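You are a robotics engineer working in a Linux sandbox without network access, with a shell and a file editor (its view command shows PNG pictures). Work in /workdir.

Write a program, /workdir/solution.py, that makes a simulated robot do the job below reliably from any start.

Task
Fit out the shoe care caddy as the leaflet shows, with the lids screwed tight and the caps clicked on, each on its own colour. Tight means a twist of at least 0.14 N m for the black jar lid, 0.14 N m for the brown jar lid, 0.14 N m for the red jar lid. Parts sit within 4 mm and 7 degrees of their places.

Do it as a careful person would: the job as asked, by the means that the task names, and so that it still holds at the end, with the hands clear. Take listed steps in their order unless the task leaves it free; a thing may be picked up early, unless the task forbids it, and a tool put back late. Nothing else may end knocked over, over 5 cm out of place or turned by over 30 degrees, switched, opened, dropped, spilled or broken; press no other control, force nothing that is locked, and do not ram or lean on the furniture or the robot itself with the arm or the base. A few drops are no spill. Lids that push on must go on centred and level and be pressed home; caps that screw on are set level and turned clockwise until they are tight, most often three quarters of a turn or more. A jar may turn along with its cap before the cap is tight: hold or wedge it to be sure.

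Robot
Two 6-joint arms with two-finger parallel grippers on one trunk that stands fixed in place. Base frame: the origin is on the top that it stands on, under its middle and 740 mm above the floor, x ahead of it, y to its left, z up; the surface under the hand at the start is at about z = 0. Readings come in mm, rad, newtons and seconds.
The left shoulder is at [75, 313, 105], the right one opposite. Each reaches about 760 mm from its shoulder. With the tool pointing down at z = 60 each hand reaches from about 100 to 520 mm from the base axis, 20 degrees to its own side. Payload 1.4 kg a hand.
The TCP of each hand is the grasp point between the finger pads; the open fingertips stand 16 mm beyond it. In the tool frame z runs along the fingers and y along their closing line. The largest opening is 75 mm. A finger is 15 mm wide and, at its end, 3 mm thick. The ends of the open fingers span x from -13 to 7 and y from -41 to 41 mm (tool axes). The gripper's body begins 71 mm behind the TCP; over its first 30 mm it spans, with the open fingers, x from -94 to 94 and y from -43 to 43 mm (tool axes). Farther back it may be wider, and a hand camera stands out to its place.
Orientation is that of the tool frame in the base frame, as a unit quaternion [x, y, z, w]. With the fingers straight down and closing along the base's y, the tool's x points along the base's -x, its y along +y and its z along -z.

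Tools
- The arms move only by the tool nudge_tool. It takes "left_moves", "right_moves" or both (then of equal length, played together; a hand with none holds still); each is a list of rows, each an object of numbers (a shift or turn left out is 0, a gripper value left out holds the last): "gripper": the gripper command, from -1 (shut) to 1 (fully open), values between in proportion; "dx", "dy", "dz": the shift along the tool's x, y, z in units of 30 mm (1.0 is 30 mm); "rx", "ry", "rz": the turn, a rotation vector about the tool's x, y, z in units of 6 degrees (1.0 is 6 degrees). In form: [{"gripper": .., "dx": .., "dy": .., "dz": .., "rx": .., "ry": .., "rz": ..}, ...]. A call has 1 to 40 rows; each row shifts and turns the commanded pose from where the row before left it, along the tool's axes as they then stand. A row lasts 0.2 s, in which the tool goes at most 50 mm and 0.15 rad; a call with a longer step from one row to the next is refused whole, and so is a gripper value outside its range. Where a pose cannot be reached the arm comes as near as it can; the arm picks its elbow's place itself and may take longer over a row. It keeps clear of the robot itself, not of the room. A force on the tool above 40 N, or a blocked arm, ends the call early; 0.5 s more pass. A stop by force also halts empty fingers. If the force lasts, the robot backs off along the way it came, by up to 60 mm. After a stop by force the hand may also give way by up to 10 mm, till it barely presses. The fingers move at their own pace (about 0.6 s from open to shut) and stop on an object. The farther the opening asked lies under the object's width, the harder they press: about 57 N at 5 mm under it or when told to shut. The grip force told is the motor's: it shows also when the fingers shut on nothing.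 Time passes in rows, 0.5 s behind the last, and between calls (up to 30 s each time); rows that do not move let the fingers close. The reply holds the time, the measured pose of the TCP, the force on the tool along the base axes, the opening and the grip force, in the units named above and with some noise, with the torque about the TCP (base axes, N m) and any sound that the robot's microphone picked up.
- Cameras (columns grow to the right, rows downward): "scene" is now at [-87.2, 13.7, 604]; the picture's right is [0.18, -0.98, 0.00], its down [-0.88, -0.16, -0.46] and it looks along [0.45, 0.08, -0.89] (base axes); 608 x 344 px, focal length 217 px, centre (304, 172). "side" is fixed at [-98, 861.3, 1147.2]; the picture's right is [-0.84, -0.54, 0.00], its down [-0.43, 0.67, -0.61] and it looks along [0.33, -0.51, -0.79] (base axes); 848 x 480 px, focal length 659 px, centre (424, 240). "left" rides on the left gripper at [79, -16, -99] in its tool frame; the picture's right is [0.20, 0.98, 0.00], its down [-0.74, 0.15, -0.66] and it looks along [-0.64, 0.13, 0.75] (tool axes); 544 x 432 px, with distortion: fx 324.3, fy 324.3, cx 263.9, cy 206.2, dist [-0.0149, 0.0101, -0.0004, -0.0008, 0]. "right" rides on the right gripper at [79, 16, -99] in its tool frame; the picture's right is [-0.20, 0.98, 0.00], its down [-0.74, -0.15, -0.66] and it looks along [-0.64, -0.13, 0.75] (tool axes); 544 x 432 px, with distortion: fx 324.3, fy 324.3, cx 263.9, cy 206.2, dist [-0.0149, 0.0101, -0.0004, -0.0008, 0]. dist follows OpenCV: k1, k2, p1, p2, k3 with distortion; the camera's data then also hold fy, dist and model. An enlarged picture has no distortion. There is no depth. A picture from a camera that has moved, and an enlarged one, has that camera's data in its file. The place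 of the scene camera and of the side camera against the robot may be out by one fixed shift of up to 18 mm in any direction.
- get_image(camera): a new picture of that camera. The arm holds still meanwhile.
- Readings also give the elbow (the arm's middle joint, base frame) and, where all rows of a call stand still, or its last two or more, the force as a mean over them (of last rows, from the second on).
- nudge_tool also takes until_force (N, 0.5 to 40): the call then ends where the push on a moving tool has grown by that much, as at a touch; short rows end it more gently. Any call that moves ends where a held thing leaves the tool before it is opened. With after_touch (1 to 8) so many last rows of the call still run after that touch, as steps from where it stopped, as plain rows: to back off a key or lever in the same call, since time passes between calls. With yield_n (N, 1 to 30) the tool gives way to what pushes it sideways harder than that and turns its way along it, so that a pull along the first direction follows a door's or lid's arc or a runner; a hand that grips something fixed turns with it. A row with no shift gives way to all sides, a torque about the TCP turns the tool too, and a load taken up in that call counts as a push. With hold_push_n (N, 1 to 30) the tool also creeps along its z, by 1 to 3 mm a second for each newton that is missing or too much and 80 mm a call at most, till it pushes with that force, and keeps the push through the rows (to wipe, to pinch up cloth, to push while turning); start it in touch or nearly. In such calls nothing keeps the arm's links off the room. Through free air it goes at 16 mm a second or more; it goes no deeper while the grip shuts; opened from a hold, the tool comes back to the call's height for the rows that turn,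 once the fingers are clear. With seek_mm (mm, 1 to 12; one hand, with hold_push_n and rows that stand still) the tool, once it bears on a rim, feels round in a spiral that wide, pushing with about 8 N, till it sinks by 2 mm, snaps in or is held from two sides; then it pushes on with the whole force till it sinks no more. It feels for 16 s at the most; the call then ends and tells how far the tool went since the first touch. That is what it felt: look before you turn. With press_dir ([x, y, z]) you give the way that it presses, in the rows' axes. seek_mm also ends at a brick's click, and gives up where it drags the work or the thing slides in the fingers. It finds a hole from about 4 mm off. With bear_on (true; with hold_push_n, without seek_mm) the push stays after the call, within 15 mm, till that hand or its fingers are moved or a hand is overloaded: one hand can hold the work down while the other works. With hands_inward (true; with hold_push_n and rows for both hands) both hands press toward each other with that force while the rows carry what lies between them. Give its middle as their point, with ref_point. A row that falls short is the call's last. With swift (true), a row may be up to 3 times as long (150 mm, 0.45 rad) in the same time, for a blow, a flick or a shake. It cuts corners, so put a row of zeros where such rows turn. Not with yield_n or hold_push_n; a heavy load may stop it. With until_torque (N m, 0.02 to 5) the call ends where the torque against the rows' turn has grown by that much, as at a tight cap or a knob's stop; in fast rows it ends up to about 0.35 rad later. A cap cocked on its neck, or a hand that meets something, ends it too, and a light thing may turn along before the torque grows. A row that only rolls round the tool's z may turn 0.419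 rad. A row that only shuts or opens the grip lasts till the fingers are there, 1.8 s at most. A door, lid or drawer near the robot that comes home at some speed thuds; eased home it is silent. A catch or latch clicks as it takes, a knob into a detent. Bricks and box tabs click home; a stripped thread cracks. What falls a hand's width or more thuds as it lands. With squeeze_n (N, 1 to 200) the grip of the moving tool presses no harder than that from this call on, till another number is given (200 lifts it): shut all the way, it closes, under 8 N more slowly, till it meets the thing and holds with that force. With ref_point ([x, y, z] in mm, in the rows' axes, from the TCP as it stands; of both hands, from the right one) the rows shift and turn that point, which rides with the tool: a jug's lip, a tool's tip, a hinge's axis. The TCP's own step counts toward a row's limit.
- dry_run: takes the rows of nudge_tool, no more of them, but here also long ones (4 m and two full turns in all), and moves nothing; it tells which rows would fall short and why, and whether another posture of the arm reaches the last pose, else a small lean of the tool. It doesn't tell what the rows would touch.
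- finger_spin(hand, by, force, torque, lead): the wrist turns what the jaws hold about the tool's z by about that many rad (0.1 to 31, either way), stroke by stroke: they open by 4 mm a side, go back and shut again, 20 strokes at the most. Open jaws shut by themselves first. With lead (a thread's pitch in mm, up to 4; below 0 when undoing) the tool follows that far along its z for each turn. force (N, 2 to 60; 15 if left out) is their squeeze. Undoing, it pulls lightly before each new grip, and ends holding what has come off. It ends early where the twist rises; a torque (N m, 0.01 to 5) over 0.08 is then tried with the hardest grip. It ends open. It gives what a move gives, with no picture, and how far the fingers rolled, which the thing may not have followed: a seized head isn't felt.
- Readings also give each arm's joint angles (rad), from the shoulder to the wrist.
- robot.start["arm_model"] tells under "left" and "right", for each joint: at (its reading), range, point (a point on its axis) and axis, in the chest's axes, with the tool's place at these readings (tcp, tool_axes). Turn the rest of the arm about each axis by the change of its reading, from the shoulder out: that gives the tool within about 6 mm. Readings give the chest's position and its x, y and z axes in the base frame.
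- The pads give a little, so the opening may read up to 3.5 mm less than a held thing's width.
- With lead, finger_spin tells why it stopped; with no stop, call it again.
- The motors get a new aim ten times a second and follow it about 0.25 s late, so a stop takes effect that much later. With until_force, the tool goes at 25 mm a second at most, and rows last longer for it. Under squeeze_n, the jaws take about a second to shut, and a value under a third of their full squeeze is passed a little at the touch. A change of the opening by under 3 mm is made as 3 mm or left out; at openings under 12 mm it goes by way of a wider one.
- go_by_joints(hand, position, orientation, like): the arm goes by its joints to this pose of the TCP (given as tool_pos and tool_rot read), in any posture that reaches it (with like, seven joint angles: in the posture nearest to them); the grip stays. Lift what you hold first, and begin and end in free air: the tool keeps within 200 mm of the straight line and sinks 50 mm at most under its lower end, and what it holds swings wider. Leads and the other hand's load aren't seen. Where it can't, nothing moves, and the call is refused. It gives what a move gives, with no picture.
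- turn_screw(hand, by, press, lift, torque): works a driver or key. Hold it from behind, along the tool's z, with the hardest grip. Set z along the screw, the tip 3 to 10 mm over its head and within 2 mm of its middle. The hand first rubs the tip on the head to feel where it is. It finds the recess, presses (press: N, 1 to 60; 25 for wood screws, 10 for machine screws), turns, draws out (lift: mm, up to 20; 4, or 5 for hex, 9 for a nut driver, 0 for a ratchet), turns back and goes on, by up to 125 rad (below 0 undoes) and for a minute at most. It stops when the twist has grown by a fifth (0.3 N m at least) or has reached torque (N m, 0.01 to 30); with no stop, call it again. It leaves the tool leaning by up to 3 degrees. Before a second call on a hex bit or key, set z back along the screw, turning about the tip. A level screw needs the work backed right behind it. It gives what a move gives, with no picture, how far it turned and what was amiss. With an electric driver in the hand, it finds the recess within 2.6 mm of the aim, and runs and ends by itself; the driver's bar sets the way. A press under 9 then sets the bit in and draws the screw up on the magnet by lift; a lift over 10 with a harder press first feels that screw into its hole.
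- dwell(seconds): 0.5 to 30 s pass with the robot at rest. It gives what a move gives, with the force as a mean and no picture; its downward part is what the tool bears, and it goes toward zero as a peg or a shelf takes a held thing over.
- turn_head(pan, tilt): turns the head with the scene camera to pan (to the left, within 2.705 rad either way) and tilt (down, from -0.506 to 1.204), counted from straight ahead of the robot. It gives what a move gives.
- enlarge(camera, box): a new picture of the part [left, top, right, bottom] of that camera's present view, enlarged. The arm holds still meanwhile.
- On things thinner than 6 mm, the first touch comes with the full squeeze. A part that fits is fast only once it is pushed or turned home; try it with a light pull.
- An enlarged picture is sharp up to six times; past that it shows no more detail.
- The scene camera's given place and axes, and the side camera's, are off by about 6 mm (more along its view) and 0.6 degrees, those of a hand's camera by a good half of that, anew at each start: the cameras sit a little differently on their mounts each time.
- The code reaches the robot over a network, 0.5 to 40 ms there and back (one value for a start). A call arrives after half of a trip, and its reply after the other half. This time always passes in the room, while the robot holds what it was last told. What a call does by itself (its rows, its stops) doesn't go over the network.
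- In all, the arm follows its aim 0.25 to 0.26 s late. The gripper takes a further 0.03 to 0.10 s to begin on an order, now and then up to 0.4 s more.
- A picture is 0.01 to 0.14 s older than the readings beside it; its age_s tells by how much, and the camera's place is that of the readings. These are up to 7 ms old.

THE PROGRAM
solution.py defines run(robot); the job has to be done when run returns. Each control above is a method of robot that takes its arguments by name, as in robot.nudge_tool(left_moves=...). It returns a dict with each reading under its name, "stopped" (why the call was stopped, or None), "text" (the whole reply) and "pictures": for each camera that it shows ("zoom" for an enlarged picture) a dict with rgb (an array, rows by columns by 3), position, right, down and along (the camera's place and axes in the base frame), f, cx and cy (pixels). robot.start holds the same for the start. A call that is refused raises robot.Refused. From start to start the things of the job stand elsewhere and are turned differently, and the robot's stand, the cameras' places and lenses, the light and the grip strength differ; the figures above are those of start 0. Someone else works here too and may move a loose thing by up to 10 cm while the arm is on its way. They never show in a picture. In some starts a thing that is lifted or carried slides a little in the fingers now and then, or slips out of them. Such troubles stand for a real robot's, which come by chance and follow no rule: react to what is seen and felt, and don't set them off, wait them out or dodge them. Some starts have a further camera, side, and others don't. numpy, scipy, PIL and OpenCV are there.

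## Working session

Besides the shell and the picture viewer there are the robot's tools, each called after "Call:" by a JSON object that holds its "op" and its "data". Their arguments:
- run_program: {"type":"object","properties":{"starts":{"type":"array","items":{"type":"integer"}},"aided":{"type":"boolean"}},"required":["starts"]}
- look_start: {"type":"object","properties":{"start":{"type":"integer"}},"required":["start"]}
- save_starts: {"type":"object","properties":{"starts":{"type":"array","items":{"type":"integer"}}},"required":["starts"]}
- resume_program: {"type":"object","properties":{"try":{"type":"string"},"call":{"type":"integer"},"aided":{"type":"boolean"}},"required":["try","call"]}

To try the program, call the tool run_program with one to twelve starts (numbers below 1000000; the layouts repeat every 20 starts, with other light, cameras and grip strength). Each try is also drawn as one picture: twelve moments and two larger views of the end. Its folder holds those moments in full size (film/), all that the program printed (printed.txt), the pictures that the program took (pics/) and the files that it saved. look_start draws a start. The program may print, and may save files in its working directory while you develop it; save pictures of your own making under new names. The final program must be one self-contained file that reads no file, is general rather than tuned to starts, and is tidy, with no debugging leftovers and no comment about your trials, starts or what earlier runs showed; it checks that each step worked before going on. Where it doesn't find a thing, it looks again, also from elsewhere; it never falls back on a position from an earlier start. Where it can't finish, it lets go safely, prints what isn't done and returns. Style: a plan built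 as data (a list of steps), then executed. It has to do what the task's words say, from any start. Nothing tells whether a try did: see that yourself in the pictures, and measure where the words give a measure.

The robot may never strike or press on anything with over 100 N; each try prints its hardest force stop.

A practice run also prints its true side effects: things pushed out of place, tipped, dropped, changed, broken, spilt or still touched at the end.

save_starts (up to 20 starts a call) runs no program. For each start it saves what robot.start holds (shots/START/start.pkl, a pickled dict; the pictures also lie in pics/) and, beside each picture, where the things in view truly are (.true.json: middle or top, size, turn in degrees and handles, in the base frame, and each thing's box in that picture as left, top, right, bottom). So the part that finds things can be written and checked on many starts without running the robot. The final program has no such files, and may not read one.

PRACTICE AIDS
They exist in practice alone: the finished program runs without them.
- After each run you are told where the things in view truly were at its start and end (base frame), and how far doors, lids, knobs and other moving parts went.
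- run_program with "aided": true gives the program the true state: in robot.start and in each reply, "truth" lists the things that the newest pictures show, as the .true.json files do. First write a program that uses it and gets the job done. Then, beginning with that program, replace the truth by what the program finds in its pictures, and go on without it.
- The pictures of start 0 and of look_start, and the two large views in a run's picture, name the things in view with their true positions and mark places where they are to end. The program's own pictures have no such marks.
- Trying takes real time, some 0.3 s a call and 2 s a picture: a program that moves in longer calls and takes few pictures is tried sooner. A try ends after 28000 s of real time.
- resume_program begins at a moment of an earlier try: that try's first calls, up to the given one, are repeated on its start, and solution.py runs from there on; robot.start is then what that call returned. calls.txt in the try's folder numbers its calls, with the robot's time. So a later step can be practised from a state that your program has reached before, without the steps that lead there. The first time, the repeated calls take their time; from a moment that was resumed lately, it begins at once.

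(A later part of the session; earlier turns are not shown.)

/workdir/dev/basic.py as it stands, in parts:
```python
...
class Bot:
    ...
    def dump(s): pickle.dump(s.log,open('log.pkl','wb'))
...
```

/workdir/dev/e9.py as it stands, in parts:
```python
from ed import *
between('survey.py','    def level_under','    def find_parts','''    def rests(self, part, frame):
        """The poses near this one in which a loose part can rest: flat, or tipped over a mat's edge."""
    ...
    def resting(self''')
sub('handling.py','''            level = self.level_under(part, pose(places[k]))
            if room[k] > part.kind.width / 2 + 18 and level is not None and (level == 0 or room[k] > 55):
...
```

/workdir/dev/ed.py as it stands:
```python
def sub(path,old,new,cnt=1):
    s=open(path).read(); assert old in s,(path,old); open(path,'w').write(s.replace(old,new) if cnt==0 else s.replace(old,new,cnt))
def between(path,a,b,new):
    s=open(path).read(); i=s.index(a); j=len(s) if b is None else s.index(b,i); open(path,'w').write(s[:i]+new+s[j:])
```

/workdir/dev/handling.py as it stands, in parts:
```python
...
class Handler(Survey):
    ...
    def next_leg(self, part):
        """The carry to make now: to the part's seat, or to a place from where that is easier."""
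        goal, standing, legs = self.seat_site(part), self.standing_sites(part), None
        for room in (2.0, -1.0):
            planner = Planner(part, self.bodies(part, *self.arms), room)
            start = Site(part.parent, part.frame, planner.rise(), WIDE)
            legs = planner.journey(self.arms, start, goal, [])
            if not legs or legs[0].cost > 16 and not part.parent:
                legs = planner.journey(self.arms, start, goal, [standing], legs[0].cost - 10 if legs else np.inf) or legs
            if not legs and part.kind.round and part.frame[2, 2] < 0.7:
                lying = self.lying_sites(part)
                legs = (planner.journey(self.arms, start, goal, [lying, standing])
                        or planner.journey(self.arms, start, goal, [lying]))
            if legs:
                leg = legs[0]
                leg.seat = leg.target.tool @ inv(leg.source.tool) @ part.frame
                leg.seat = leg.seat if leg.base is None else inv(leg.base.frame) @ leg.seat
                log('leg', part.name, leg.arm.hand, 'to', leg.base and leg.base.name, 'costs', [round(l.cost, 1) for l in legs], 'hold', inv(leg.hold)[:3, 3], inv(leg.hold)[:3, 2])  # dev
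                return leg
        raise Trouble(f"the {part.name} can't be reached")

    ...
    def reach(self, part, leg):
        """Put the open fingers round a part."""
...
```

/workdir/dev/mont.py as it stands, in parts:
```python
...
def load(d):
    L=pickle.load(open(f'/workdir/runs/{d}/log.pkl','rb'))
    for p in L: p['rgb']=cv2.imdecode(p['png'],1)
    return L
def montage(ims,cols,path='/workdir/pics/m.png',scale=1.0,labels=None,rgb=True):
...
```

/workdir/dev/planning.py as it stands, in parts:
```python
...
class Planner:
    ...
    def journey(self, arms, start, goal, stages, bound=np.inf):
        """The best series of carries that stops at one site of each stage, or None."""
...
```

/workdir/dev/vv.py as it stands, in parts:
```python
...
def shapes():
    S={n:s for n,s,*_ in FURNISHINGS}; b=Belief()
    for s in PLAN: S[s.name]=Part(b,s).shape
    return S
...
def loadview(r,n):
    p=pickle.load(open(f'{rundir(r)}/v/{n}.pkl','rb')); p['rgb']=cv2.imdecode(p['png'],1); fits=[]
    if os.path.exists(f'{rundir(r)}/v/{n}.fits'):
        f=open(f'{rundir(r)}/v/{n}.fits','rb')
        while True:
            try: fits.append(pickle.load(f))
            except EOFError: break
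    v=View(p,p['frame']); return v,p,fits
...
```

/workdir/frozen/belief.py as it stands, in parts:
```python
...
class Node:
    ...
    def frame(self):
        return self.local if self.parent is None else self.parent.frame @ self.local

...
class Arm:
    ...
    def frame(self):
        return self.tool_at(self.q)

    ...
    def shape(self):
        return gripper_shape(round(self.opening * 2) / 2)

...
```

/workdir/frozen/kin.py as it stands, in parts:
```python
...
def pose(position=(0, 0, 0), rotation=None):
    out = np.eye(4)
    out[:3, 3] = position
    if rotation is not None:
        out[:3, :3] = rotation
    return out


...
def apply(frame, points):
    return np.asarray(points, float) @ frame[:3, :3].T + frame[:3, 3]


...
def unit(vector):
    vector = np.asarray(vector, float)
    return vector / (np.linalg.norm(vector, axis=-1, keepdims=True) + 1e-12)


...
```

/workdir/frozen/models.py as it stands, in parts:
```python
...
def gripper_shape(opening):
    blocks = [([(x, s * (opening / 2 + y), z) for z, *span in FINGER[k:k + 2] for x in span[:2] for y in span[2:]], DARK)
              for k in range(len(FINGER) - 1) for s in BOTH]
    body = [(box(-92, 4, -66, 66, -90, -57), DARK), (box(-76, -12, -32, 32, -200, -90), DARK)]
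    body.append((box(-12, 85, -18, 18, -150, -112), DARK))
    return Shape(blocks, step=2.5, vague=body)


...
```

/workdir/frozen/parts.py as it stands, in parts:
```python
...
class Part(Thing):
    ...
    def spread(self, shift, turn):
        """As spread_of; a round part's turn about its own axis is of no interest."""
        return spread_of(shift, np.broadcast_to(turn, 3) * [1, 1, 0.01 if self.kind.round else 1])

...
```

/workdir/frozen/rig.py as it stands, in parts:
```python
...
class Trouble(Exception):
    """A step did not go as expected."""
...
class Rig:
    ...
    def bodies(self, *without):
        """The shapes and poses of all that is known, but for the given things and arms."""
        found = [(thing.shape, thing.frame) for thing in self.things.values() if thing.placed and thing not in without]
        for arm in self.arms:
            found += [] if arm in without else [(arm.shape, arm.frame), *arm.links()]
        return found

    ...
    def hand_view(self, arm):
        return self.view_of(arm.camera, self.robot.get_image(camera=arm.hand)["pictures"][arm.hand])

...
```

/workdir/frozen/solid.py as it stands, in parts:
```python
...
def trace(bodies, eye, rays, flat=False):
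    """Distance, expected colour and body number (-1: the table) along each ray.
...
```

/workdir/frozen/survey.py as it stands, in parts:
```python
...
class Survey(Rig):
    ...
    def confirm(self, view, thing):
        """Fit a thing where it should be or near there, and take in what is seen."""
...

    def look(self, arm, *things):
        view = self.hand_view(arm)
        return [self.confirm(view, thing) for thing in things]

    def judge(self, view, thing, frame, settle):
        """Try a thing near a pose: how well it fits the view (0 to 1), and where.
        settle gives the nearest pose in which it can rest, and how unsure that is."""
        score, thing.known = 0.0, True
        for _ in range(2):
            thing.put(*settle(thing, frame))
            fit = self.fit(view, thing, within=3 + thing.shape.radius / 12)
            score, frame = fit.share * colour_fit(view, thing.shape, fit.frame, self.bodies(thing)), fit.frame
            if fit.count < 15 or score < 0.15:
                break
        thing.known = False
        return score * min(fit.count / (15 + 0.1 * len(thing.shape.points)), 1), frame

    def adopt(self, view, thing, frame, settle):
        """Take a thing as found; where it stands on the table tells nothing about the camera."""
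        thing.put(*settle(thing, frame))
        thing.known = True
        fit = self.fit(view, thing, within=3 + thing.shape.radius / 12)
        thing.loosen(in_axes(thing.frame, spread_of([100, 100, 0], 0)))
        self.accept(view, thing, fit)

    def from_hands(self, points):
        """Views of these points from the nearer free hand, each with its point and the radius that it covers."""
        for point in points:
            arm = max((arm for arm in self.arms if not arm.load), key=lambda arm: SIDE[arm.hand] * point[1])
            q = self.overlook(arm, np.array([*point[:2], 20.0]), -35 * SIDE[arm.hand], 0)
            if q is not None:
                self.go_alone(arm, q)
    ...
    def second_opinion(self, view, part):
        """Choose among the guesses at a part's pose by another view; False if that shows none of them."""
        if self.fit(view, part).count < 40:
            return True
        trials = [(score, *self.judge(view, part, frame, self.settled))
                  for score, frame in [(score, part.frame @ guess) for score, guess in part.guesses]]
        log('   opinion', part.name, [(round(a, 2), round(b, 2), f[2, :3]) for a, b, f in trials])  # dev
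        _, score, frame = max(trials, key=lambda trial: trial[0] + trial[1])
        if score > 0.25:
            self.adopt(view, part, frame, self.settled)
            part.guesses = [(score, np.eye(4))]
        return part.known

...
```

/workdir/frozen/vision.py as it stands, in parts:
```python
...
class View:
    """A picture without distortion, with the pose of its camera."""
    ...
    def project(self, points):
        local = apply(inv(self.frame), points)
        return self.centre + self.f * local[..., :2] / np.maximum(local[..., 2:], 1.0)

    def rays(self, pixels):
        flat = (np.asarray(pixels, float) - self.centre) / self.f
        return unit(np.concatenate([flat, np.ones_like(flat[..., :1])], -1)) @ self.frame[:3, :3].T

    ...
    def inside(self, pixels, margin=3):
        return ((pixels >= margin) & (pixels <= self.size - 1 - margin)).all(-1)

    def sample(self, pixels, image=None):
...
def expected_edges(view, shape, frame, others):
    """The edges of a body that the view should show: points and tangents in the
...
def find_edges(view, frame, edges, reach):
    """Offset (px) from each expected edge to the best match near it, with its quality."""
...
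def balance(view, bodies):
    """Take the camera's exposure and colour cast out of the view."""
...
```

```bash
cd /workdir/dev && python - <<'EOF'
from ed import *
sub('handling.py','''                legs = (planner.journey(self.arms, start, goal, [lying, standing])
                        or planner.journey(self.arms, start, goal, [lying]))''','''                legs = (planner.journey(self.arms, start, goal, [lying])
                        or planner.journey(self.arms, start, goal, [lying, standing]))''')
EOF
grep -n "white cap" ../runs/038_start1/log.txt | head -70 | cut -c1-170; cat dbg.py
```

```text
151:   fit v10 white cap: share 0.60 n 73 blur 3.5 d [ 0.48  0.2  -0.02] [ 0.   -0.    0.01] chi 0.1
152:   fit v10 white cap: share 0.62 n 74 blur 3.5 d [-0.57 -0.36 -0.02] [ 0.01 -0.   -0.01] chi 0.2
153:   spot white cap 0.44 [ 465.91 -164.17   -0.02] [0. 0. 1.]
154:   fit v10 white cap: share 1.00 n 14 blur 3.3 d [ 4.98 18.32 -0.01] [-0.   -0.    0.35] chi 4.1
155:   spot white cap 0.20 [ 502.98 -145.68   -0.01] [ 0. -0.  1.]
156:   fit v10 white cap: share 0.51 n 74 blur 3.4 d [-25.89   8.15  -0.41] [0.01 0.02 0.01] chi 5.9
157:   fit v10 white cap: share 0.52 n 67 blur 3.4 d [-8.55  6.7  -0.53] [-0.22 -0.22  0.08] chi 2.4
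158:   spot white cap 0.37 [ 461.1  -163.61    3.95] [-0.19 -0.2   0.96]
159:   fit v10 white cap: share 0.98 n 64 blur 3.5 d [ 1.23 -0.17 -1.72] [ 1.89  8.97 -0.  ] chi 1.2
160:   fit v10 white cap: share 0.98 n 64 blur 3.6 d [-0.1   0.06 -0.02] [-0.01  0.1  -0.  ] chi 0.1
161:   spot white cap 0.84 [ 472.72 -154.9    14.96] [-0.  1.  0.]
162:   fit v10 white cap: share 0.98 n 64 blur 3.6 d [-2.36  0.12  1.58] [ 0.01 -4.92  0.  ] chi 0.9
163:   fit v10 white cap: share 0.98 n 63 blur 3.5 d [ 0.    0.08 -0.02] [ 0.01 -0.2   0.  ] chi 0.2
164:   spot white cap 0.83 [ 458.67 -174.48   14.98] [ 0.  1. -0.]
165:   fit v10 white cap: share 1.00 n 59 blur 3.5 d [-4.8  -0.89  2.43] [-0.62  9.31 -0.  ] chi 1.9
166:   fit v10 white cap: share 0.98 n 63 blur 3.5 d [-0.19  0.08  0.08] [0.01 0.7  0.  ] chi 0.2
167:   spot white cap 0.83 [ 458.65 -174.47   14.98] [ 0.  1. -0.]
168:   fit v10 white cap: share 1.00 n 66 blur 3.5 d [-2.87  0.43  1.73] [-2.22  7.49 -0.02] chi 1.5
169:   fit v10 white cap: share 0.98 n 64 blur 3.5 d [-2.22  0.11  0.43] [0.02 2.33 0.  ] chi 0.6
170:   spot white cap 0.83 [ 458.6  -174.41   15.01] [ 0.  1. -0.]
171:   fit v10 white cap: share 0.54 n 68 blur 3.5 d [ 3.61 -0.83 -0.03] [ 0.    0.   -0.03] chi 0.8
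172:   fit v10 white cap: share 0.56 n 68 blur 3.5 d [0.11 0.03 0.01] [0. 0. 0.] chi 0.0
173:   spot white cap 0.41 [ 465.72 -163.2    24.59] [ 0. -0. -1.]
174:   fit v10 white cap: share 1.00 n 13 blur 3.6 d [ 2.58 -4.21 -0.02] [-0.    0.   -0.09] chi 1.1
175:   spot white cap 0.15 [ 512.58 -147.79   24.62] [ 0.  0. -1.]
176:   fit v10 white cap: share 0.98 n 64 blur 3.6 d [-0.    0.06  0.  ] [-0.01  0.01 -0.  ] chi 0.2
261:   fit v22 white cap: share 0.96 n 51 blur 0.5 d [-0.68 -0.23  0.04] [-0.08  0.36 -0.04] chi 1.1
262:   fit v22 white cap: share 0.94 n 52 blur 3.1 d [-1.4   0.08  2.1 ] [0.01 2.9  0.01] chi 0.8
263:   fit v22 white cap: share 0.98 n 44 blur 3.0 d [-0.56 -0.3   2.54] [-0.6  -3.2  -0.01] chi 0.8
264:   fit v22 white cap: share 0.97 n 39 blur 2.9 d [ 0.14  0.11 -0.58] [-0.02  2.76 -0.01] chi 0.4
265:   fit v22 white cap: share 1.00 n 38 blur 2.8 d [0.06 0.12 0.03] [-0.02 -0.14 -0.01] chi 0.2
266:   opinion white cap [(0.8, 0.57, array([0.19, 0.97, 0.16])), (0.79, 0.54, array([-0.,  1.,  0.]))]
267:   fit v22 white cap: share 0.93 n 46 blur 3.1 d [-0.32  0.29  0.67] [0.65 0.22 0.01] chi 0.4
1328:leg white cap right to white bottle cost 7.4 hold [ 5.93  0.   19.73] [-0.87  0.   -0.5 ]
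1332:   fit v162 white cap: share 0.94 n 50 blur 1.2 d [ 0.   -1.21 -2.91] [ 4.3   2.02 -0.05] chi 2.3
1338:   fit v163 white cap: share 0.71 n 34 blur 0.9 d [ 0.37 -0.1  -0.11] [ 0.24 -0.01 -0.07] chi 1.1
1343:   fit v164 white cap: share 0.38 n 26 blur 1.7 d [-0.02  0.56 -0.65] [ 0.08 -0.13  0.03] chi 1.1
1344:   fit v164 white cap: share 0.96 n 24 blur 5.2 d [-0.16  0.17 -4.23] [ 6.82 -2.04  0.08] chi 1.9
1348:   fit v165 white cap: share 0.46 n 48 blur 2.0 d [-0.14  0.5  -1.08] [ 0.89 -0.46  0.06] chi 1.5
1349:   fit v165 white cap: share 0.78 n 45 blur 5.6 d [-0.08  0.54 -3.99] [ 7.72 -2.39  0.09] chi 2.0
1354:   fit v166 white cap: share 0.78 n 40 blur 0.4 d [-0.07  0.27  0.09] [0.7  0.1  0.03] chi 0.6
1358:   fit v167 white cap: share 0.70 n 54 blur 0.9 d [-0.02 -0.29 -0.9 ] [ 1.9   0.27 -0.06] chi 1.5
1368:   fit v168 white cap: share 0.78 n 37 blur 0.2 d [-0.01  0.07  0.07] [0.12 0.04 0.01] chi 0.3
1374:   fit v169 white cap: share 0.80 n 55 blur 0.6 d [ 0.4  -0.3  -0.44] [-0.57 -0.01 -0.07] chi 1.7
1384:   fit v170 white cap: share 0.73 n 37 blur 0.2 d [-0.01  0.04  0.05] [0.07 0.04 0.  ] chi 0.3
1389:   fit v171 white cap: share 0.83 n 52 blur 0.6 d [ 0.22 -0.1  -0.18] [-0.34  0.02 -0.04] chi 0.9
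1400:   fit v172 white cap: share 0.74 n 34 blur 0.2 d [-0.02  0.02  0.03] [0.04 0.05 0.  ] chi 0.3
1406:   fit v173 white cap: share 0.85 n 54 blur 0.5 d [ 0.21 -0.04 -0.14] [-0.24  0.01 -0.04] chi 0.8
1415:TROUBLE white cap the white cap doesn't go in
1433:   fit v179 white cap: share 0.77 n 43 blur 1.0 d [0.03 0.19 0.17] [ 0.23 -0.01  0.  ] chi 0.4
1439:   fit v180 white cap: share 0.76 n 41 blur 0.3 d [-0.03  0.03  0.02] [0.02 0.07 0.  ] chi 0.2
1444:   fit v181 white cap: share 0.88 n 58 blur 0.6 d [-0.02 -0.18 -0.21] [ 0.05 -0.01  0.  ] chi 0.7
1455:   fit v182 white cap: share 0.85 n 33 blur 0.2 d [-0.    0.01  0.02] [-0.02  0.03  0.  ] chi 0.2
1460:   fit v183 white cap: share 0.24 n 55 blur 0.5 d [ 0.05 -0.11 -0.17] [-0.01  0.01 -0.01] chi 0.5
1461:   fit v183 white cap: share 0.82 n 55 blur 4.2 d [-1.25 -4.12  1.44] [-3.34  1.04 -0.2 ] chi 1.3
1472:   fit v184 white cap: share 0.19 n 42 blur 1.1 d [-0.02 -0.04  0.09] [0.06 0.1  0.05] chi 0.2
1473:   fit v184 white cap: share 0.84 n 37 blur 5.2 d [ 1.39  4.31 -0.8 ] [ 3.09 -1.38 -0.  ] chi 1.3
1478:   fit v185 white cap: share 0.98 n 50 blur 1.1 d [-0.01 -0.99 -0.43] [-1.75 -0.46 -0.08] chi 1.4
1489:   fit v186 white cap: share 0.81 n 31 blur 0.3 d [-0.06  0.11  0.05] [ 0.24  0.16 -0.01] chi 0.3
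1494:   fit v187 white cap: share 0.92 n 53 blur 0.6 d [ 0.06 -0.22 -0.04] [-0.82 -0.08 -0.08] chi 0.6
1502:TROUBLE white cap the white cap doesn't go in
1517:TROUBLE white cap there is no place to put the white cap
1534:   fit v198 white cap: share 0.62 n 40 blur 1.0 d [-0.05  0.15  0.11] [ 0.3   0.17 -0.01] chi 0.4
1535:   fit v198 white cap: share 0.71 n 45 blur 5.4 d [-0.18  0.57  0.47] [ 0.51  0.34 -0.12] chi 0.6
1541:   fit v199 white cap: share 0.72 n 39 blur 0.4 d [-0.12  0.42  0.28] [ 0.72  0.34 -0.01] chi 0.8
1545:   fit v200 white cap: share 0.65 n 62 blur 0.9 d [-0.06 -0.26 -0.35] [0.55 0.09 0.1 ] chi 0.9
1546:   fit v200 white cap: share 0.85 n 59 blur 4.3 d [-0.23 -1.48 -0.79] [-2.48  0.45 -0.  ] chi 0.6
1556:   fit v201 white cap: share 0.79 n 33 blur 1.0 d [ 0.11 -0.32  0.66] [-0.15 -0.31  0.01] chi 1.1
1560:   fit v202 white cap: share 0.96 n 55 blur 0.5 d [0.22 0.14 0.07] [-0.19 -0.36  0.04] chi 1.0
1571:   fit v203 white cap: share 0.81 n 32 blur 0.3 d [-0.07  0.03  0.02] [ 0.15  0.17 -0.02] chi 0.3
import sys; sys.path.insert(0,'/workdir/dev')
from mont import *
from vision import *
np.set_printoptions(precision=2,suppress=True,linewidth=170)
def overlay(view,bodies,draw=None,scale=2,reach=2,crop=None):
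    im=cv2.resize(view.rgb,None,fx=scale,fy=scale,interpolation=cv2.INTER_CUBIC)
    for k,(s,f) in enumerate(bodies):
        if draw is not None and k not in draw: continue
        e=expected_edges(view,s,f,bodies[:k]+bodies[k+1:])
        if len(e[0])==0: continue
        px=view.project(apply(f,e[0])); found,q,_=find_edges(view,f,e,reach)
        for p,ff,qq in zip(px,found,q):
            c=(0,255,0) if qq>0 and abs(ff)<1.2 else (0,160,255) if qq>0 else (255,0,255)
            cv2.circle(im,tuple(np.round(((p+0.5)*scale-0.5)*16).astype(int)),16,c,-1,cv2.LINE_AA,4)
    if crop is not None: im=im[int(crop[1]*scale):int(crop[3]*scale),int(crop[0]*scale):int(crop[2]*scale)]
    return im
def render(view,bodies,k=2):
    u,v=np.meshgrid(np.arange(0,view.size[0],k),np.arange(0,view.size[1],k))
    r=view.rays(np.c_[u.ravel(),v.ravel()]); out=[]
    for i in range(0,len(r),8000): out.append(trace(bodies,view.frame[:3,3],r[i:i+8000])[1])
    return np.vstack(out).reshape(u.shape+(3,)).clip(0,255).astype(np.uint8)
def tthings(t):
    t=t['things'] if isinstance(t,dict) else t
    out={}
    for x in t: out[x['name']+('2' if x['name'] in out else '')]=x
    return out
def ortho(view,frame,z,x0,x1,y0,y1,res=4):
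    X,Y=np.meshgrid(np.arange(x0,x1,1/res),np.arange(y1,y0,-1/res))
    P=apply(frame,np.c_[X.ravel(),Y.ravel(),np.full(X.size,z)])
    return view.sample(view.project(P),view.rgb.astype(np.float32)).reshape(X.shape+(3,)).astype(np.uint8)
```

```bash
cd /workdir/dev && cat > crop.py <<'EOF'
"""crop.py run "[views]" name [mm] [cols]: raw crops around a thing, with the overlay below"""
from vv import *
def crops(r,ns,name,mm=35,size=260):
    out=[];out2=[]
    for n in ns:
        v,p,fits=loadview(r,n); S=shapes()
        fr=p['things'].get(name); best=0
        for nm,rel,sh,cnt,prior in fits:
            if nm==name and cnt and sh>=best-0.02: best=sh; fr=v.frame@rel
        c=apply(fr,S[name].middle); px=v.project(c); half=mm*v.f/np.linalg.norm(c-v.frame[:3,3]); k=size/2/half
        M=np.array([[k,0,size/2-k*px[0]],[0,k,size/2-k*px[1]]])
        im=cv2.warpAffine(v.rgb,M,(size,size),flags=cv2.INTER_CUBIC); out.append(im)
        B={k_:(S[k_],f) for k_,f in p['things'].items() if k_!=name}
        for h,(f,o,_) in p['arms'].items(): B[h]=(gripper_shape(round(o)),f)
        balance(v,list(B.values())); im=im.copy()
        e=expected_edges(v,S[name],fr,list(B.values()))
        if len(e[0]):
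            found,q,_=find_edges(v,fr,e,2)
            for pp,ff,qq in zip(v.project(apply(fr,e[0])),found,q):
                cv2.circle(im,tuple(np.round((M@[*pp,1])*16).astype(int)),20,(0,255,0) if qq>0 and abs(ff)<1.2 else (0,160,255) if qq>0 else (255,0,255),-1,cv2.LINE_AA,4)
        out2.append(im)
    return out,out2
if __name__=='__main__':
    a=sys.argv; ns=eval(a[2]); o,o2=crops(a[1],ns,a[3],float(a[4]) if len(a)>4 else 35)
    montage(o+o2,len(ns),labels=ns+ns)
EOF
python crop.py 038_start1 "[10,22,162,163,165,167]" "white cap"
```

```text
(no output)
```

View /workdir/pics/m.png

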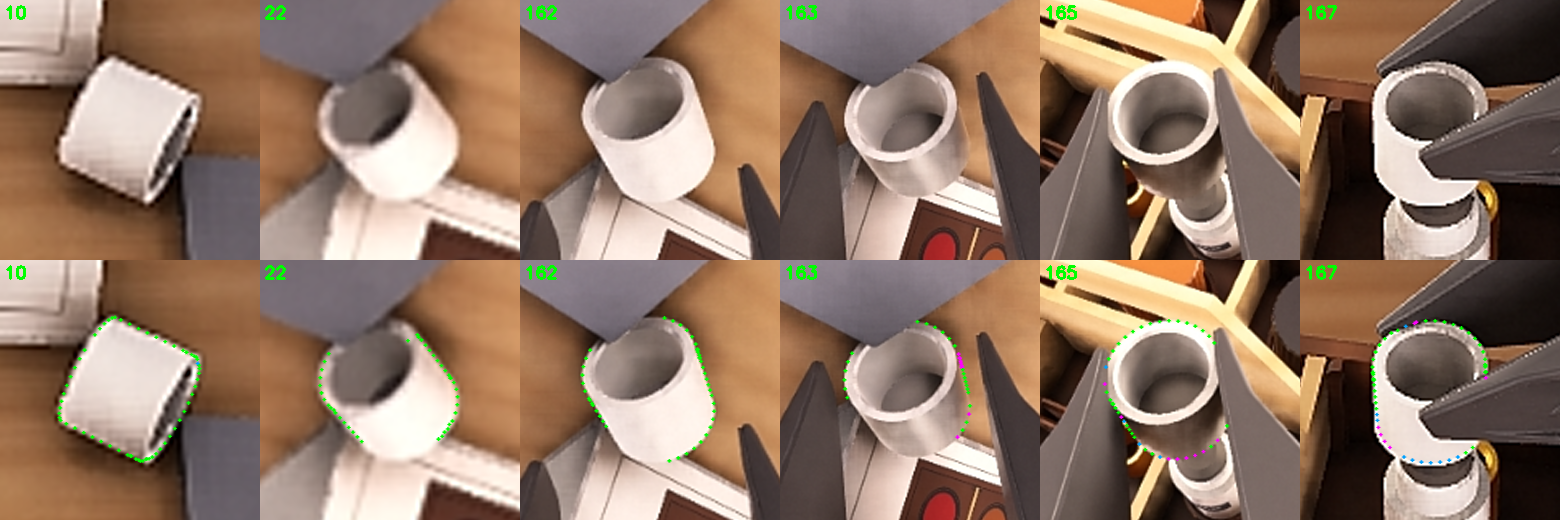

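```bash
cd /workdir/dev && cat > c1.py <<'EOF'
from vv import *
import collections
S=shapes()
def contrast(view,frame,others):
    eye=view.frame[:3,3]; facing=unit(apply(inv(frame),eye)-[0,0,12.3])[2]
    a=np.arange(36)*deg(10)
    rings=apply(frame,[np.c_[r*np.cos(a),r*np.sin(a),24.6*(facing>0)+0*a] for r in (7,9,12.7,13.4,14.1)])
    px=view.project(rings); reach=np.linalg.norm(rings[3]-eye,axis=1)
    free=view.inside(px[3])&(trace(others,eye,view.rays(px[3]))[0]>reach-2)
    blue=np.log(view.sample(px)[...,2]+25)
    if free.sum()<14: return facing,np.nan,0
    return facing,np.median((blue[2:].max(0)-blue[:2].mean(0))[free]),view.f/reach.mean()
rows=[]
for d in sorted(glob.glob('/workdir/runs/03[5-8]_start*')):
    r=os.path.basename(d)
    for f in glob.glob(d+'/v/*.fits'):
        n=int(os.path.basename(f)[:-5]); fs=[]; fh=open(f,'rb')
        while True:
            try: fs.append(pickle.load(fh))
            except EOFError: break
        for name in ('white cap','blue cap'):
            c=[x for x in fs if x[0]==name and x[3]>=20 and x[2]>0.6]
            if not c: continue
            p=pickle.load(open(f'{d}/v/{n}.pkl','rb'))
            if name not in p['things']: continue
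            p['rgb']=cv2.imdecode(p['png'],1); v=View(p,p['frame'])
            fr=v.frame@c[-1][1]
            B=[(S[k],f) for k,f in p['things'].items() if k!=name]+[(gripper_shape(round(o)),f) for f,o,_ in p['arms'].values()]
            rows.append((r,n,name,*contrast(v,fr,B)))
pickle.dump(rows,open('c1.pkl','wb'))
for name in ('white cap','blue cap'):
    R=[x for x in rows if x[2]==name and abs(x[3])>0.3 and np.isfinite(x[4]) and not (x[0]=='038_start1' and name=='white cap')]
    c=np.array([x[4] for x in R]); print(name,len(c),np.percentile(c,[0,5,50,95,99,100]).round(2))
    print([ (x[0],x[1],round(x[3],2),round(x[4],2),round(x[5],1)) for x in sorted(R,key=lambda x:-x[4])[:12]])
print([(x[1],round(float(x[3]),2),round(float(x[4]),2),round(float(x[5]),1)) for x in sorted(rows,key=lambda x:x[1]) if x[0]=='038_start1' and x[2]=='white cap'])
EOF
OMP_NUM_THREADS=1 python c1.py 2>&1 | sed 's/np.float[0-9]*//g'
```

```text
white cap 106 [-0.14 -0.06 -0.01  0.62  0.65  0.68]
[('038_start4', 48, (-0.77), (0.68), (1.3)), ('038_start4', 22, (-0.66), (0.65), (0.9)), ('038_start4', 204, (-0.66), (0.64), (1.0)), ('038_start4', 180, (-0.66), (0.63), (1.0)), ('038_start4', 196, (-0.66), (0.62), (1.0)), ('038_start4', 212, (-0.66), (0.62), (1.0)), ('038_start4', 188, (-0.66), (0.62), (1.0)), ('038_start4', 173, (-0.66), (0.6), (1.0)), ('037_start1', 22, (0.85), (0.59), (0.8)), ('038_start4', 83, (-0.66), (0.57), (1.0)), ('038_start4', 160, (-0.76), (0.57), (1.1)), ('037_start4', 22, (0.66), (0.47), (0.9))]
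blue cap 128 [-0.11 -0.09 -0.04  0.05  0.22  0.44]
[('038_start13', 172, (0.73), (0.44), (1.2)), ('038_start19', 231, (0.53), (0.22), (2.3)), ('037_start9', 22, (0.68), (0.2), (1.0)), ('038_start4', 22, (0.68), (0.1), (1.0)), ('038_start9', 22, (0.68), (0.06), (1.0)), ('038_start15', 173, (0.54), (0.05), (2.3)), ('038_start13', 171, (0.4), (0.05), (1.9)), ('038_start13', 167, (0.4), (0.04), (2.4)), ('036_start18', 18, (0.59), (0.03), (1.0)), ('038_start19', 230, (0.57), (0.03), (2.3)), ('037_start4', 22, (0.68), (0.02), (1.0)), ('038_start13', 169, (0.38), (0.01), (2.4))]
[(22, 0.87, 0.6, 0.8), (162, 0.8, 0.56, 1.9), (163, 0.91, 0.54, 2.5), (164, 0.86, 0.43, 2.4), (165, 0.85, 0.79, 2.4), (166, 0.85, 0.82, 2.4), (167, 0.79, 0.64, 1.6), (168, 0.83, 0.76, 2.4), (169, 0.79, 0.71, 1.6), (170, 0.83, 0.75, 2.4), (171, 0.78, 0.73, 1.6), (172, 0.83, 0.76, 2.4), (173, 0.78, 0.71, 1.6), (179, 0.83, 0.79, 2.4), (180, 0.83, 0.76, 2.4), (181, 0.76, 0.67, 1.6), (182, 0.83, 0.75, 2.4), (183, 0.77, 0.67, 1.6), (184, 0.83, 0.73, 2.4), (185, 0.77, 0.68, 1.6), (186, 0.84, 0.79, 2.4), (187, 0.78, 0.69, 1.6), (198, 0.84, 0.83, 2.4), (199, 0.84, 0.81, 2.4), (200, 0.75, 0.68, 1.6), (201, 0.86, 0.83, 2.4), (202, 0.76, 0.68, 1.6), (203, 0.86, 0.78, 2.4), (204, 0.78, 0.72, 1.6), (205, 0.86, 0.78, 2.4), (206, 0.78, 0.65, 1.6), (217, 0.84, 0.74, 2.4), (218, 0.83, 0.77, 2.4), (219, 0.76, 0.68, 1.6), (220, 0.85, 0.77, 2.4), (221, 0.79, 0.71, 1.6), (222, 0.85, 0.79, 2.4), (223, 0.78, 0.71, 1.6), (224, 0.85, 0.77, 2.4), (225, 0.78, 0.72, 1.6)]
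```

```bash
cd /workdir/dev && python - <<'EOF'
from crop import *
A=[];B=[];L=[]
for r,n,name in [('038_start13',172,'blue cap'),('038_start19',231,'blue cap'),('037_start9',22,'blue cap'),('038_start4',22,'blue cap'),('038_start9',22,'white cap'),('038_start4',22,'white cap')]:
    a,b=crops(r,[n],name); A+=a;B+=b;L.append(f'{r} {n}')
montage(A+B,6,labels=L+L)
rows=pickle.load(open('c1.pkl','rb'))
print([(x[0],x[1],round(float(x[3]),2),round(float(x[4]),2)) for x in rows if x[2]=='white cap' and x[0][-2:] not in('t1','t4') and x[4]>0.03])
print([(x[0],x[1],round(float(x[3]),2),round(float(x[4]),2)) for x in rows if x[2]=='white cap' and x[0][-2:] in('t9','t4') and not x[4]>0.3])
EOF
```

```text
[('038_start15', 170, 0.79, 0.05), ('038_start3', 171, 0.78, 0.31)]
[('036_start9', 19, -0.85, -0.14), ('037_start9', 24, 0.69, -0.01), ('038_start9', 24, 0.67, -0.01), ('038_start9', 121, 0.69, -0.01), ('038_start9', 135, 0.69, -0.01), ('038_start9', 79, 0.69, -0.01), ('038_start9', 65, 0.69, -0.01), ('038_start9', 93, 0.69, -0.01), ('038_start9', 107, 0.69, -0.01)]
```

View /workdir/pics/m.png

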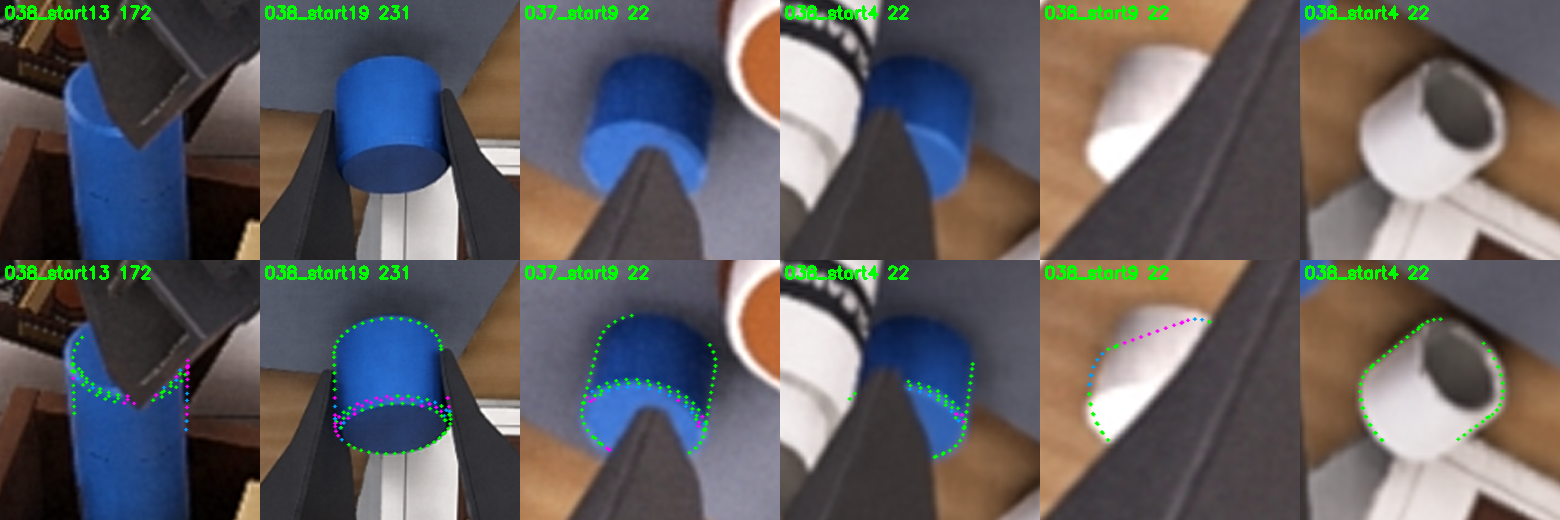

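```bash
cd /workdir/dev && python - <<'EOF'
from ed import *
sub('survey.py','''    def look(self, arm, *things):
        view = self.hand_view(arm)
        return [self.confirm(view, thing) for thing in things]
''','''    def look(self, arm, *things):
        view = self.hand_view(arm)
        fits = [self.confirm(view, thing) for thing in things]
        for thing, fit in zip(things, fits):
            if fit.good and self.turn_about(view, thing):
                raise Trouble(f"the {thing.name} is the other way round")
        return fits

    def turn_about(self, view, cap):
        """A cap's outline is the same either way, but its open end is darker inside than on its rim.
        Turn the cap about if the view shows the other end than was thought."""
        if not (isinstance(cap, Part) and cap.kind is CAP and not isinstance(cap.parent, Part)):
            return False
        eye, length, angles = view.camera.frame[:3, 3], cap.shape.high[2], deg(np.arange(0, 360, 10))
        facing = unit(apply(inv(cap.frame), eye) - cap.shape.middle)[2]
        rings = apply(cap.frame, [[(r * np.cos(a), r * np.sin(a), length * (facing > 0)) for a in angles]
                                  for r in (7, 9, 12.7, 13.4, 14.1)])
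        view.frame = view.camera.frame
        pixels, reach = view.project(rings), np.linalg.norm(rings - eye, axis=-1)
        depths = trace(self.bodies(cap), eye, view.rays(pixels.reshape(-1, 2)))[0].reshape(reach.shape)
        seen = (view.inside(pixels) & (depths > reach - 2)).all(0)
        if abs(facing) < 0.35 or seen.sum() < 22 or view.f < 0.7 * reach.mean():
            return False
        light = np.log(view.sample(pixels[:, seen])[..., 2] + 25)
        low, middle = np.percentile(light[2:].max(0) - light[:2].mean(0), [25, 50])
        log('   cap end', cap.name, 'facing %.2f low %.2f middle %.2f' % (facing, low, middle))  # dev
        if not (low > 0.2 if facing > 0 else middle < 0.08):
            return False
        cap.put(cap.local @ pose(length * UP, rot("x", np.pi)), cap.spread(1.5, 2), cap.parent)
        return True
''')
sub('survey.py','''            part.guesses = [(score, np.eye(4))]
        return part.known''','''            self.turn_about(view, part)
            part.guesses = [(score, np.eye(4))]
        return part.known''')
sub('c1.py','''    free=view.inside(px[3])&(trace(others,eye,view.rays(px[3]))[0]>reach-2)''','''    R=np.linalg.norm(rings-eye,axis=-1)
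    free=(view.inside(px)&(trace(others,eye,view.rays(px.reshape(-1,2)))[0].reshape(R.shape)>R-2)).all(0)''')
sub('c1.py','free.sum()<14','free.sum()<22')
sub('c1.py','np.median((blue[2:].max(0)-blue[:2].mean(0))[free])','np.percentile((blue[2:].max(0)-blue[:2].mean(0))[free],25)')
EOF
OMP_NUM_THREADS=1 python c1.py 2>&1 | sed 's/np.float[0-9]*//g' | cut -c1-900
grep -n "^turning" ../runs/03[78]*/log.txt | sed 's/.*runs.//; s/log.txt//' | cut -c1-100
W=230 ./lg 038_start16 "^turning" | grep -v "^view\|fit v" | head -60 | tail -42
```

```text
white cap 102 [-0.24 -0.19 -0.07  0.42  0.44  0.45]
[('038_start4', 48, (-0.77), (0.45), (1.3)), ('038_start4', 160, (-0.76), (0.44), (1.1)), ('038_start4', 180, (-0.66), (0.42), (1.0)), ('038_start4', 212, (-0.66), (0.42), (1.0)), ('038_start4', 204, (-0.66), (0.42), (1.0)), ('038_start4', 188, (-0.66), (0.42), (1.0)), ('038_start4', 196, (-0.66), (0.42), (1.0)), ('038_start4', 83, (-0.66), (0.4), (1.0)), ('038_start4', 173, (-0.66), (0.4), (1.0)), ('037_start1', 22, (0.85), (0.36), (0.8)), ('038_start4', 22, (-0.66), (0.28), (0.9)), ('037_start4', 22, (0.66), (0.05), (0.9))]
blue cap 117 [-0.25 -0.14 -0.08 -0.03 -0.03 -0.01]
[('038_start13', 171, (0.4), (-0.01), (1.9)), ('035_start0', 124, (0.76), (-0.03), (1.0)), ('038_start9', 108, (0.74), (-0.03), (1.0)), ('035_start2', 161, (0.54), (-0.03), (1.9)), ('035_start0', 115, (0.76), (-0.03), (1.0)), ('035_start0', 106, (0.76), (-0.03), (1.0)), ('035_start0', 97, (0.76), (-0.03), (1.0)), ('035_start0', 133, (0.76), (-0.03), (1.0)), ('038_start18', 22, (0.78), (-0.03), (1.1)), ('038_start9', 66, (0.74), (-0.04), (1.0)), ('038_start9', 122, (0.74), (-0.04), (1.0)), ('035_start0', 142, (0.76), (-0.04), (1.0))]
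[(22, 0.87, 0.48, 0.8), (162, 0.8, 0.35, 1.9), (163, 0.91, 0.26, 2.5), (164, 0.86, 0.22, 2.4), (165, 0.85, 0.67, 2.4), (166, 0.85, 0.69, 2.4), (167, 0.79, 0.47, 1.6), (168, 0.83, 0.55, 2.4), (169, 0.79, 0.54, 1.6), (170, 0.83, 0.6, 2.4), (171, 0.78, 0.45, 1.6), (172, 0.83, 0.61, 2.4), (173, 0.78, 0.47, 1.6), (179, 0.83, 0.58, 2.4), (180, 0.83, 0.6, 2.4), (181, 0.76, 0.45, 1.6), (182, 0.83, 0.57, 2.4), (183, 0.77, 0.45, 1.6), (184, 0.83, 0.58, 2.4), (185, 0.77, 0.52, 1.6), (186, 0.84, 0.69, 2.4), (187, 0.78, 0.48, 1.6), (198, 0.84, 0.69, 2.4), (199, 0.84, 0.71, 2.4), (200, 0.75, 0.48, 1.6), (201, 0.86, 0.69, 2.4), (202, 0.76, 0.55, 1.6), (203, 0.86, 0.7, 2.4), (204, 0.78, 0.55, 1.6), (205, 0.86, 0.7, 2.4), (206, 0.78, 0.47, 1.6), (217, 0.84, 0.69, 2.4), (218, 0.83, 0.69, 2.4), (219, 0.76, 0.53, 1.6), (220, 0.85, 0.71, 2.4), (221, 0.79, 0.6, 1.6), (222, 0.85, 0.73, 2.4), (223, 0.78, 0.56, 
038_start1/:651:turning right cost 5.3 sweep 50 [ 0.26  0.   -0.97]
038_start1/:868:turning right cost 6.4 sweep 40 [ 0.17  0.   -0.98]
038_start1/:1088:turning right cost 4.8 sweep 50 [ 0.17  0.   -0.98]
038_start13/:860:turning right cost 4.4 sweep 60 [ 0.42  0.   -0.91]
038_start13/:1039:turning left cost 5.5 sweep 50 [ 0.09  0.   -1.  ]
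038_start13/:1233:turning right cost 5.4 sweep 60 [ 0.57  0.   -0.82]
038_start15/:770:turning left cost 5.8 sweep 70 [-0.17  0.   -0.98]
038_start15/:968:turning right cost 7.3 sweep 40 [ 0.17  0.   -0.98]
038_start15/:1184:turning right cost 4.9 sweep 50 [ 0.26  0.   -0.97]
038_start16/:1023:turning left cost 7.9 sweep 40 [ 0.26  0.   -0.97]
038_start17/:793:turning left cost 5.1 sweep 80 [ 0.09  0.   -1.  ]
038_start17/:955:turning left cost 5.9 sweep 50 [-0.09  0.   -1.  ]
038_start17/:1156:turning right cost 5.4 sweep 50 [ 0.34  0.   -0.94]
038_start18/:788:turning right cost 9.8 sweep 30 [ 0.77  0.   -0.64]
038_start18/:828:turning left cost 9.0 sweep 40 [ 0.64  0.   -0.77]
038_start18/:1083:turning left cost 6.9 sweep 50 [ 0.64  0.   -0.77]
038_start18/:1294:turning right cost 4.5 sweep 70 [ 0.5   0.   -0.87]
038_start19/:1125:turning left cost 5.3 sweep 70 [ 0.09  0.   -1.  ]
038_start19/:1293:turning left cost 7.3 sweep 40 [-0.17  0.   -0.98]
038_start19/:1519:turning right cost 5.3 sweep 50 [ 0.26  0.   -0.97]
038_start3/:895:turning left cost 6.0 sweep 80 [-0.17  0.   -0.98]
038_start3/:1068:turning left cost 6.1 sweep 50 [-0.09  0.   -1.  ]
038_start3/:1258:turning right cost 6.0 sweep 40 [ 0.34  0.   -0.94]
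038_start4/:918:turning left cost 4.8 sweep 70 [ 0.09  0.   -1.  ]
038_start4/:1090:turning left cost 6.4 sweep 60 [-0.17  0.   -0.98]
038_start4/:1256:turning right cost 6.2 sweep 40 [ 0.34  0.   -0.94]
#250 t=511.6 l n=1 {'squeeze_n': 200} g=0.0 tool=[226.62 199.81 63.26] F=[0.6 -0.1 0.5] M=[0. -0.01 -0.01] w=50.8 ff=57.9 
#251 t=512.3 l n=1 tool=[226.13 200.01 62.74] F=[0.1 0.4 12.5] M=[-0.25 0.01 -0.03] w=50.8 ff=58.1 
#252 t=515.3 l n=12 tool=[227.55 201.78 62.54] F=[0. 0.9 12.9] M=[-0.2 0.16 0.05] w=50.8 ff=58.2 
#253 t=516.0 l n=1 tool=[227.83 201.26 63.01] F=[1.3 0.4 1.4] M=[-0.05 0.05 0.03] w=50.8 ff=57.8 
#254 t=517.2 l n=1 g=59.0 tool=[227.9 200.58 62.76] F=[-0.6 0.8 0.6] M=[-0.01 -0.03 -0.01] w=58.9 ff=0.1 
#255 t=519.4 l n=8 tool=[226.92 199.5 63.02] F=[-0.3 -0.6 -0.2] M=[0.01 -0.02 0.04] w=58.9 ff=0.0 
stroke 120 twist 0.05 F (0.0, 0.0, 0.0) [0.18 -0.28 37.22] [224.0, 206.0, 31.0] y-82 t0 [224.0, 206.0, 53.0] y168 t0
#257 t=523.1 l n=1 {'squeeze_n': 200} g=0.0 tool=[227.22 199.72 62.93] F=[0.5 0.5 1.3] M=[0. 0.02 0.01] w=50.5 ff=57.8 
#258 t=523.8 l n=1 tool=[226.66 200.64 62.34] F=[-0.3 0.4 14.2] M=[-0.27 0.04 0.01] w=50.5 ff=58.1 
#259 t=524.6 l n=1 tool=[226.81 199.88 62.32] F=[-0.3 1.7 10.3] M=[-0.22 0. 0.] w=50.5 ff=57.7 
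#260 t=527.5 l n=12 tool=[227.94 201.16 62.52] F=[-0.3 0.1 8.2] M=[-0.14 0.14 0.05] w=50.5 ff=57.7 
#261 t=528.2 l n=1 tool=[228.46 201.17 62.91] F=[-1.8 0.4 0.1] M=[-0.01 0. 0.01] w=50.5 ff=57.8 
#262 t=529.1 l n=1 g=59.0 tool=[228.34 201.17 62.83] F=[0.7 -0.6 0.1] M=[0. 0.02 -0.02] w=58.6 ff=0.0 
#263 t=531.3 l n=8 tool=[225.85 199.16 62.29] F=[0.1 -0.4 0.3] M=[-0.03 0.01 0.] w=58.6 ff=0.0 
stroke 160 twist 0.05 F (0.0, 0.0, 0.0) [-0.49 1.15 37.8] [225.0, 206.0, 31.0] y-84 t0 [225.0, 206.0, 52.0] y128 t0
#265 t=535.2 l n=1 {'squeeze_n': 200} g=0.0 tool=[225.99 199.64 61.94] F=[-1.2 0.7 0.3] M=[-0.02 0.01 -0.01] w=50.8 ff=57.9 
#266 t=535.9 l n=1 tool=[225.81 200.03 61.33] F=[-1. 0.7 11.9] M=[-0.22 -0.01 0.01] w=50.8 ff=57.6 
#267 t=538.8 l n=12 tool=[227.82 201.95 61.27] F=[-1.4 1.3 7.9] M=[-0.16 0.01 0.05] w=50.8 ff=57.9 
#268 t=539.6 l n=1 tool=[227.7 201.89 62.71] F=[-1. 0.2 -0.2] M=[0.02 0.05 0.] w=50.8 ff=58.3 
#269 t=540.5 l n=1 g=59.0 tool=[227.31 201.8 62.49] F=[0. 0.2 -0.7] M=[-0.01 -0.02 -0.02] w=58.6 ff=0.2 
#270 t=542.6 l n=8 tool=[226.21 199.1 62.29] F=[-0.3 1. -1.2] M=[-0.02 -0.06 -0.02] w=58.6 ff=0.1 
stroke 200 twist 0.05 F (0.0, 0.0, 0.0) [0.25 -0.18 36.51] [224.0, 206.0, 31.0] y-85 t0 [224.0, 206.0, 52.0] y89 t0
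#272 t=546.8 l n=1 {'squeeze_n': 200} g=0.0 tool=[226.37 199.83 62.35] F=[-0.2 0.2 -0.4] M=[0. 0.02 -0.03] w=50.5 ff=58.3 
#273 t=547.5 l n=1 tool=[226.05 199.88 61.73] F=[0.7 1.9 13.5] M=[-0.22 0.03 -0.01] w=50.5 ff=57.8 
#274 t=548.2 l n=1 tool=[226.56 200.25 62.14] F=[-0.4 0.2 7.1] M=[-0.2 0.08 -0.05] w=50.5 ff=57.6 
#275 t=551.2 l n=12 tool=[229.02 202.41 61.83] F=[0.2 0.7 8.9] M=[-0.24 0.13 0.02] w=50.5 ff=58.0 
#276 t=551.9 l n=1 tool=[227.8 201.77 62.54] F=[-1.1 0.9 -1.] M=[-0.03 -0.01 0.03] w=50.5 ff=57.8 
#277 t=552.8 l n=1 g=59.0 tool=[227.78 201.56 62.64] F=[0.1 0.1 0.] M=[-0.01 -0.02 0.02] w=59.4 ff=0.0 
#278 t=555.0 l n=8 tool=[225.46 198.5 62.68] F=[0.7 -0.4 0.4] M=[-0.02 -0.02 -0.03] w=59.4 ff=0.1 
stroke 240 twist 0.02 F (0.0, 0.0, 0.0) [0.36 -0.06 36.05] [224.0, 206.0, 31.0] y-88 t0 [224.0, 206.0, 52.0] y49 t0
#280 t=558.8 l n=1 {'squeeze_n': 200} g=0.0 tool=[225.73 199. 62.38] F=[0.1 -0.7 -0.4] M=[-0.04 0.01 0.] w=51.0 ff=58.1 
#281 t=559.5 l n=1 tool=[225.35 199.3 61.85] F=[-1.3 2.3 11.1] M=[-0.26 0.02 0.] w=51.0 ff=57.6 
#282 t=562.5 l n=12 tool=[227.33 201.33 61.37] F=[-0.5 0.8 13.2] M=[-0.23 0.18 0.01] w=51.0 ff=57.6 
#283 t=563.2 l n=1 tool=[227.82 201.26 62.71] F=[0.4 0.1 -0.3] M=[-0.01 0.01 0.03] w=51.0 ff=57.7 
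#284 t=564.4 l n=1 g=59.0 tool=[227.82 201.26 62.71] F=[0. -0.1 0.3] M=[0. 0.02 0.] w=58.9 ff=0.1 
#285 t=566.5 l n=8 tool=[226.47 199.05 61.71] F=[-0.1 0. 0.1] M=[0.01 0.01 0.01] w=58.9 ff=0.0 
stroke 280 twist 0.01 F (0.0, 0.0, 0.0) [0.37 -0.11 36.17] [225.0, 206.0, 31.0] y-89 t0 [225.0, 206.0, 51.0] y9 t0
#287 t=570.4 l n=1 {'squeeze_n': 200} g=0.0 tool=[226.53 199.97 61.54] F=[0.5 -0.2 -0.4] M=[-0.02 -0.02 0.] w=50.5 ff=58.0 
#288 t=571.1 l n=1 tool=[226.38 200.47 60.9] F=[-1.5 1.4 13.1] M=[-0.31 -0.22 0.03] w=50.5 ff=57.5 
#289 t=571.8 l n=1 tool=[225.98 200.98 60.94] F=[0.9 -0.8 5.7] M=[-0.18 -0.09 0.05] w=50.5 ff=58.1 
#290 t=572.6 l n=1 tool=[226.37 200.45 60.81] F=[-1. 0. 12.9] M=[-0.26 -0.18 -0.05] w=50.5 ff=58.0 
#291 t=575.5 l n=12 tool=[228.1 202.55 60.6] F=[0.3 -0.4 11.1] M=[-0.17 0.14 -0.01] w=50.5 ff=57.7 
```

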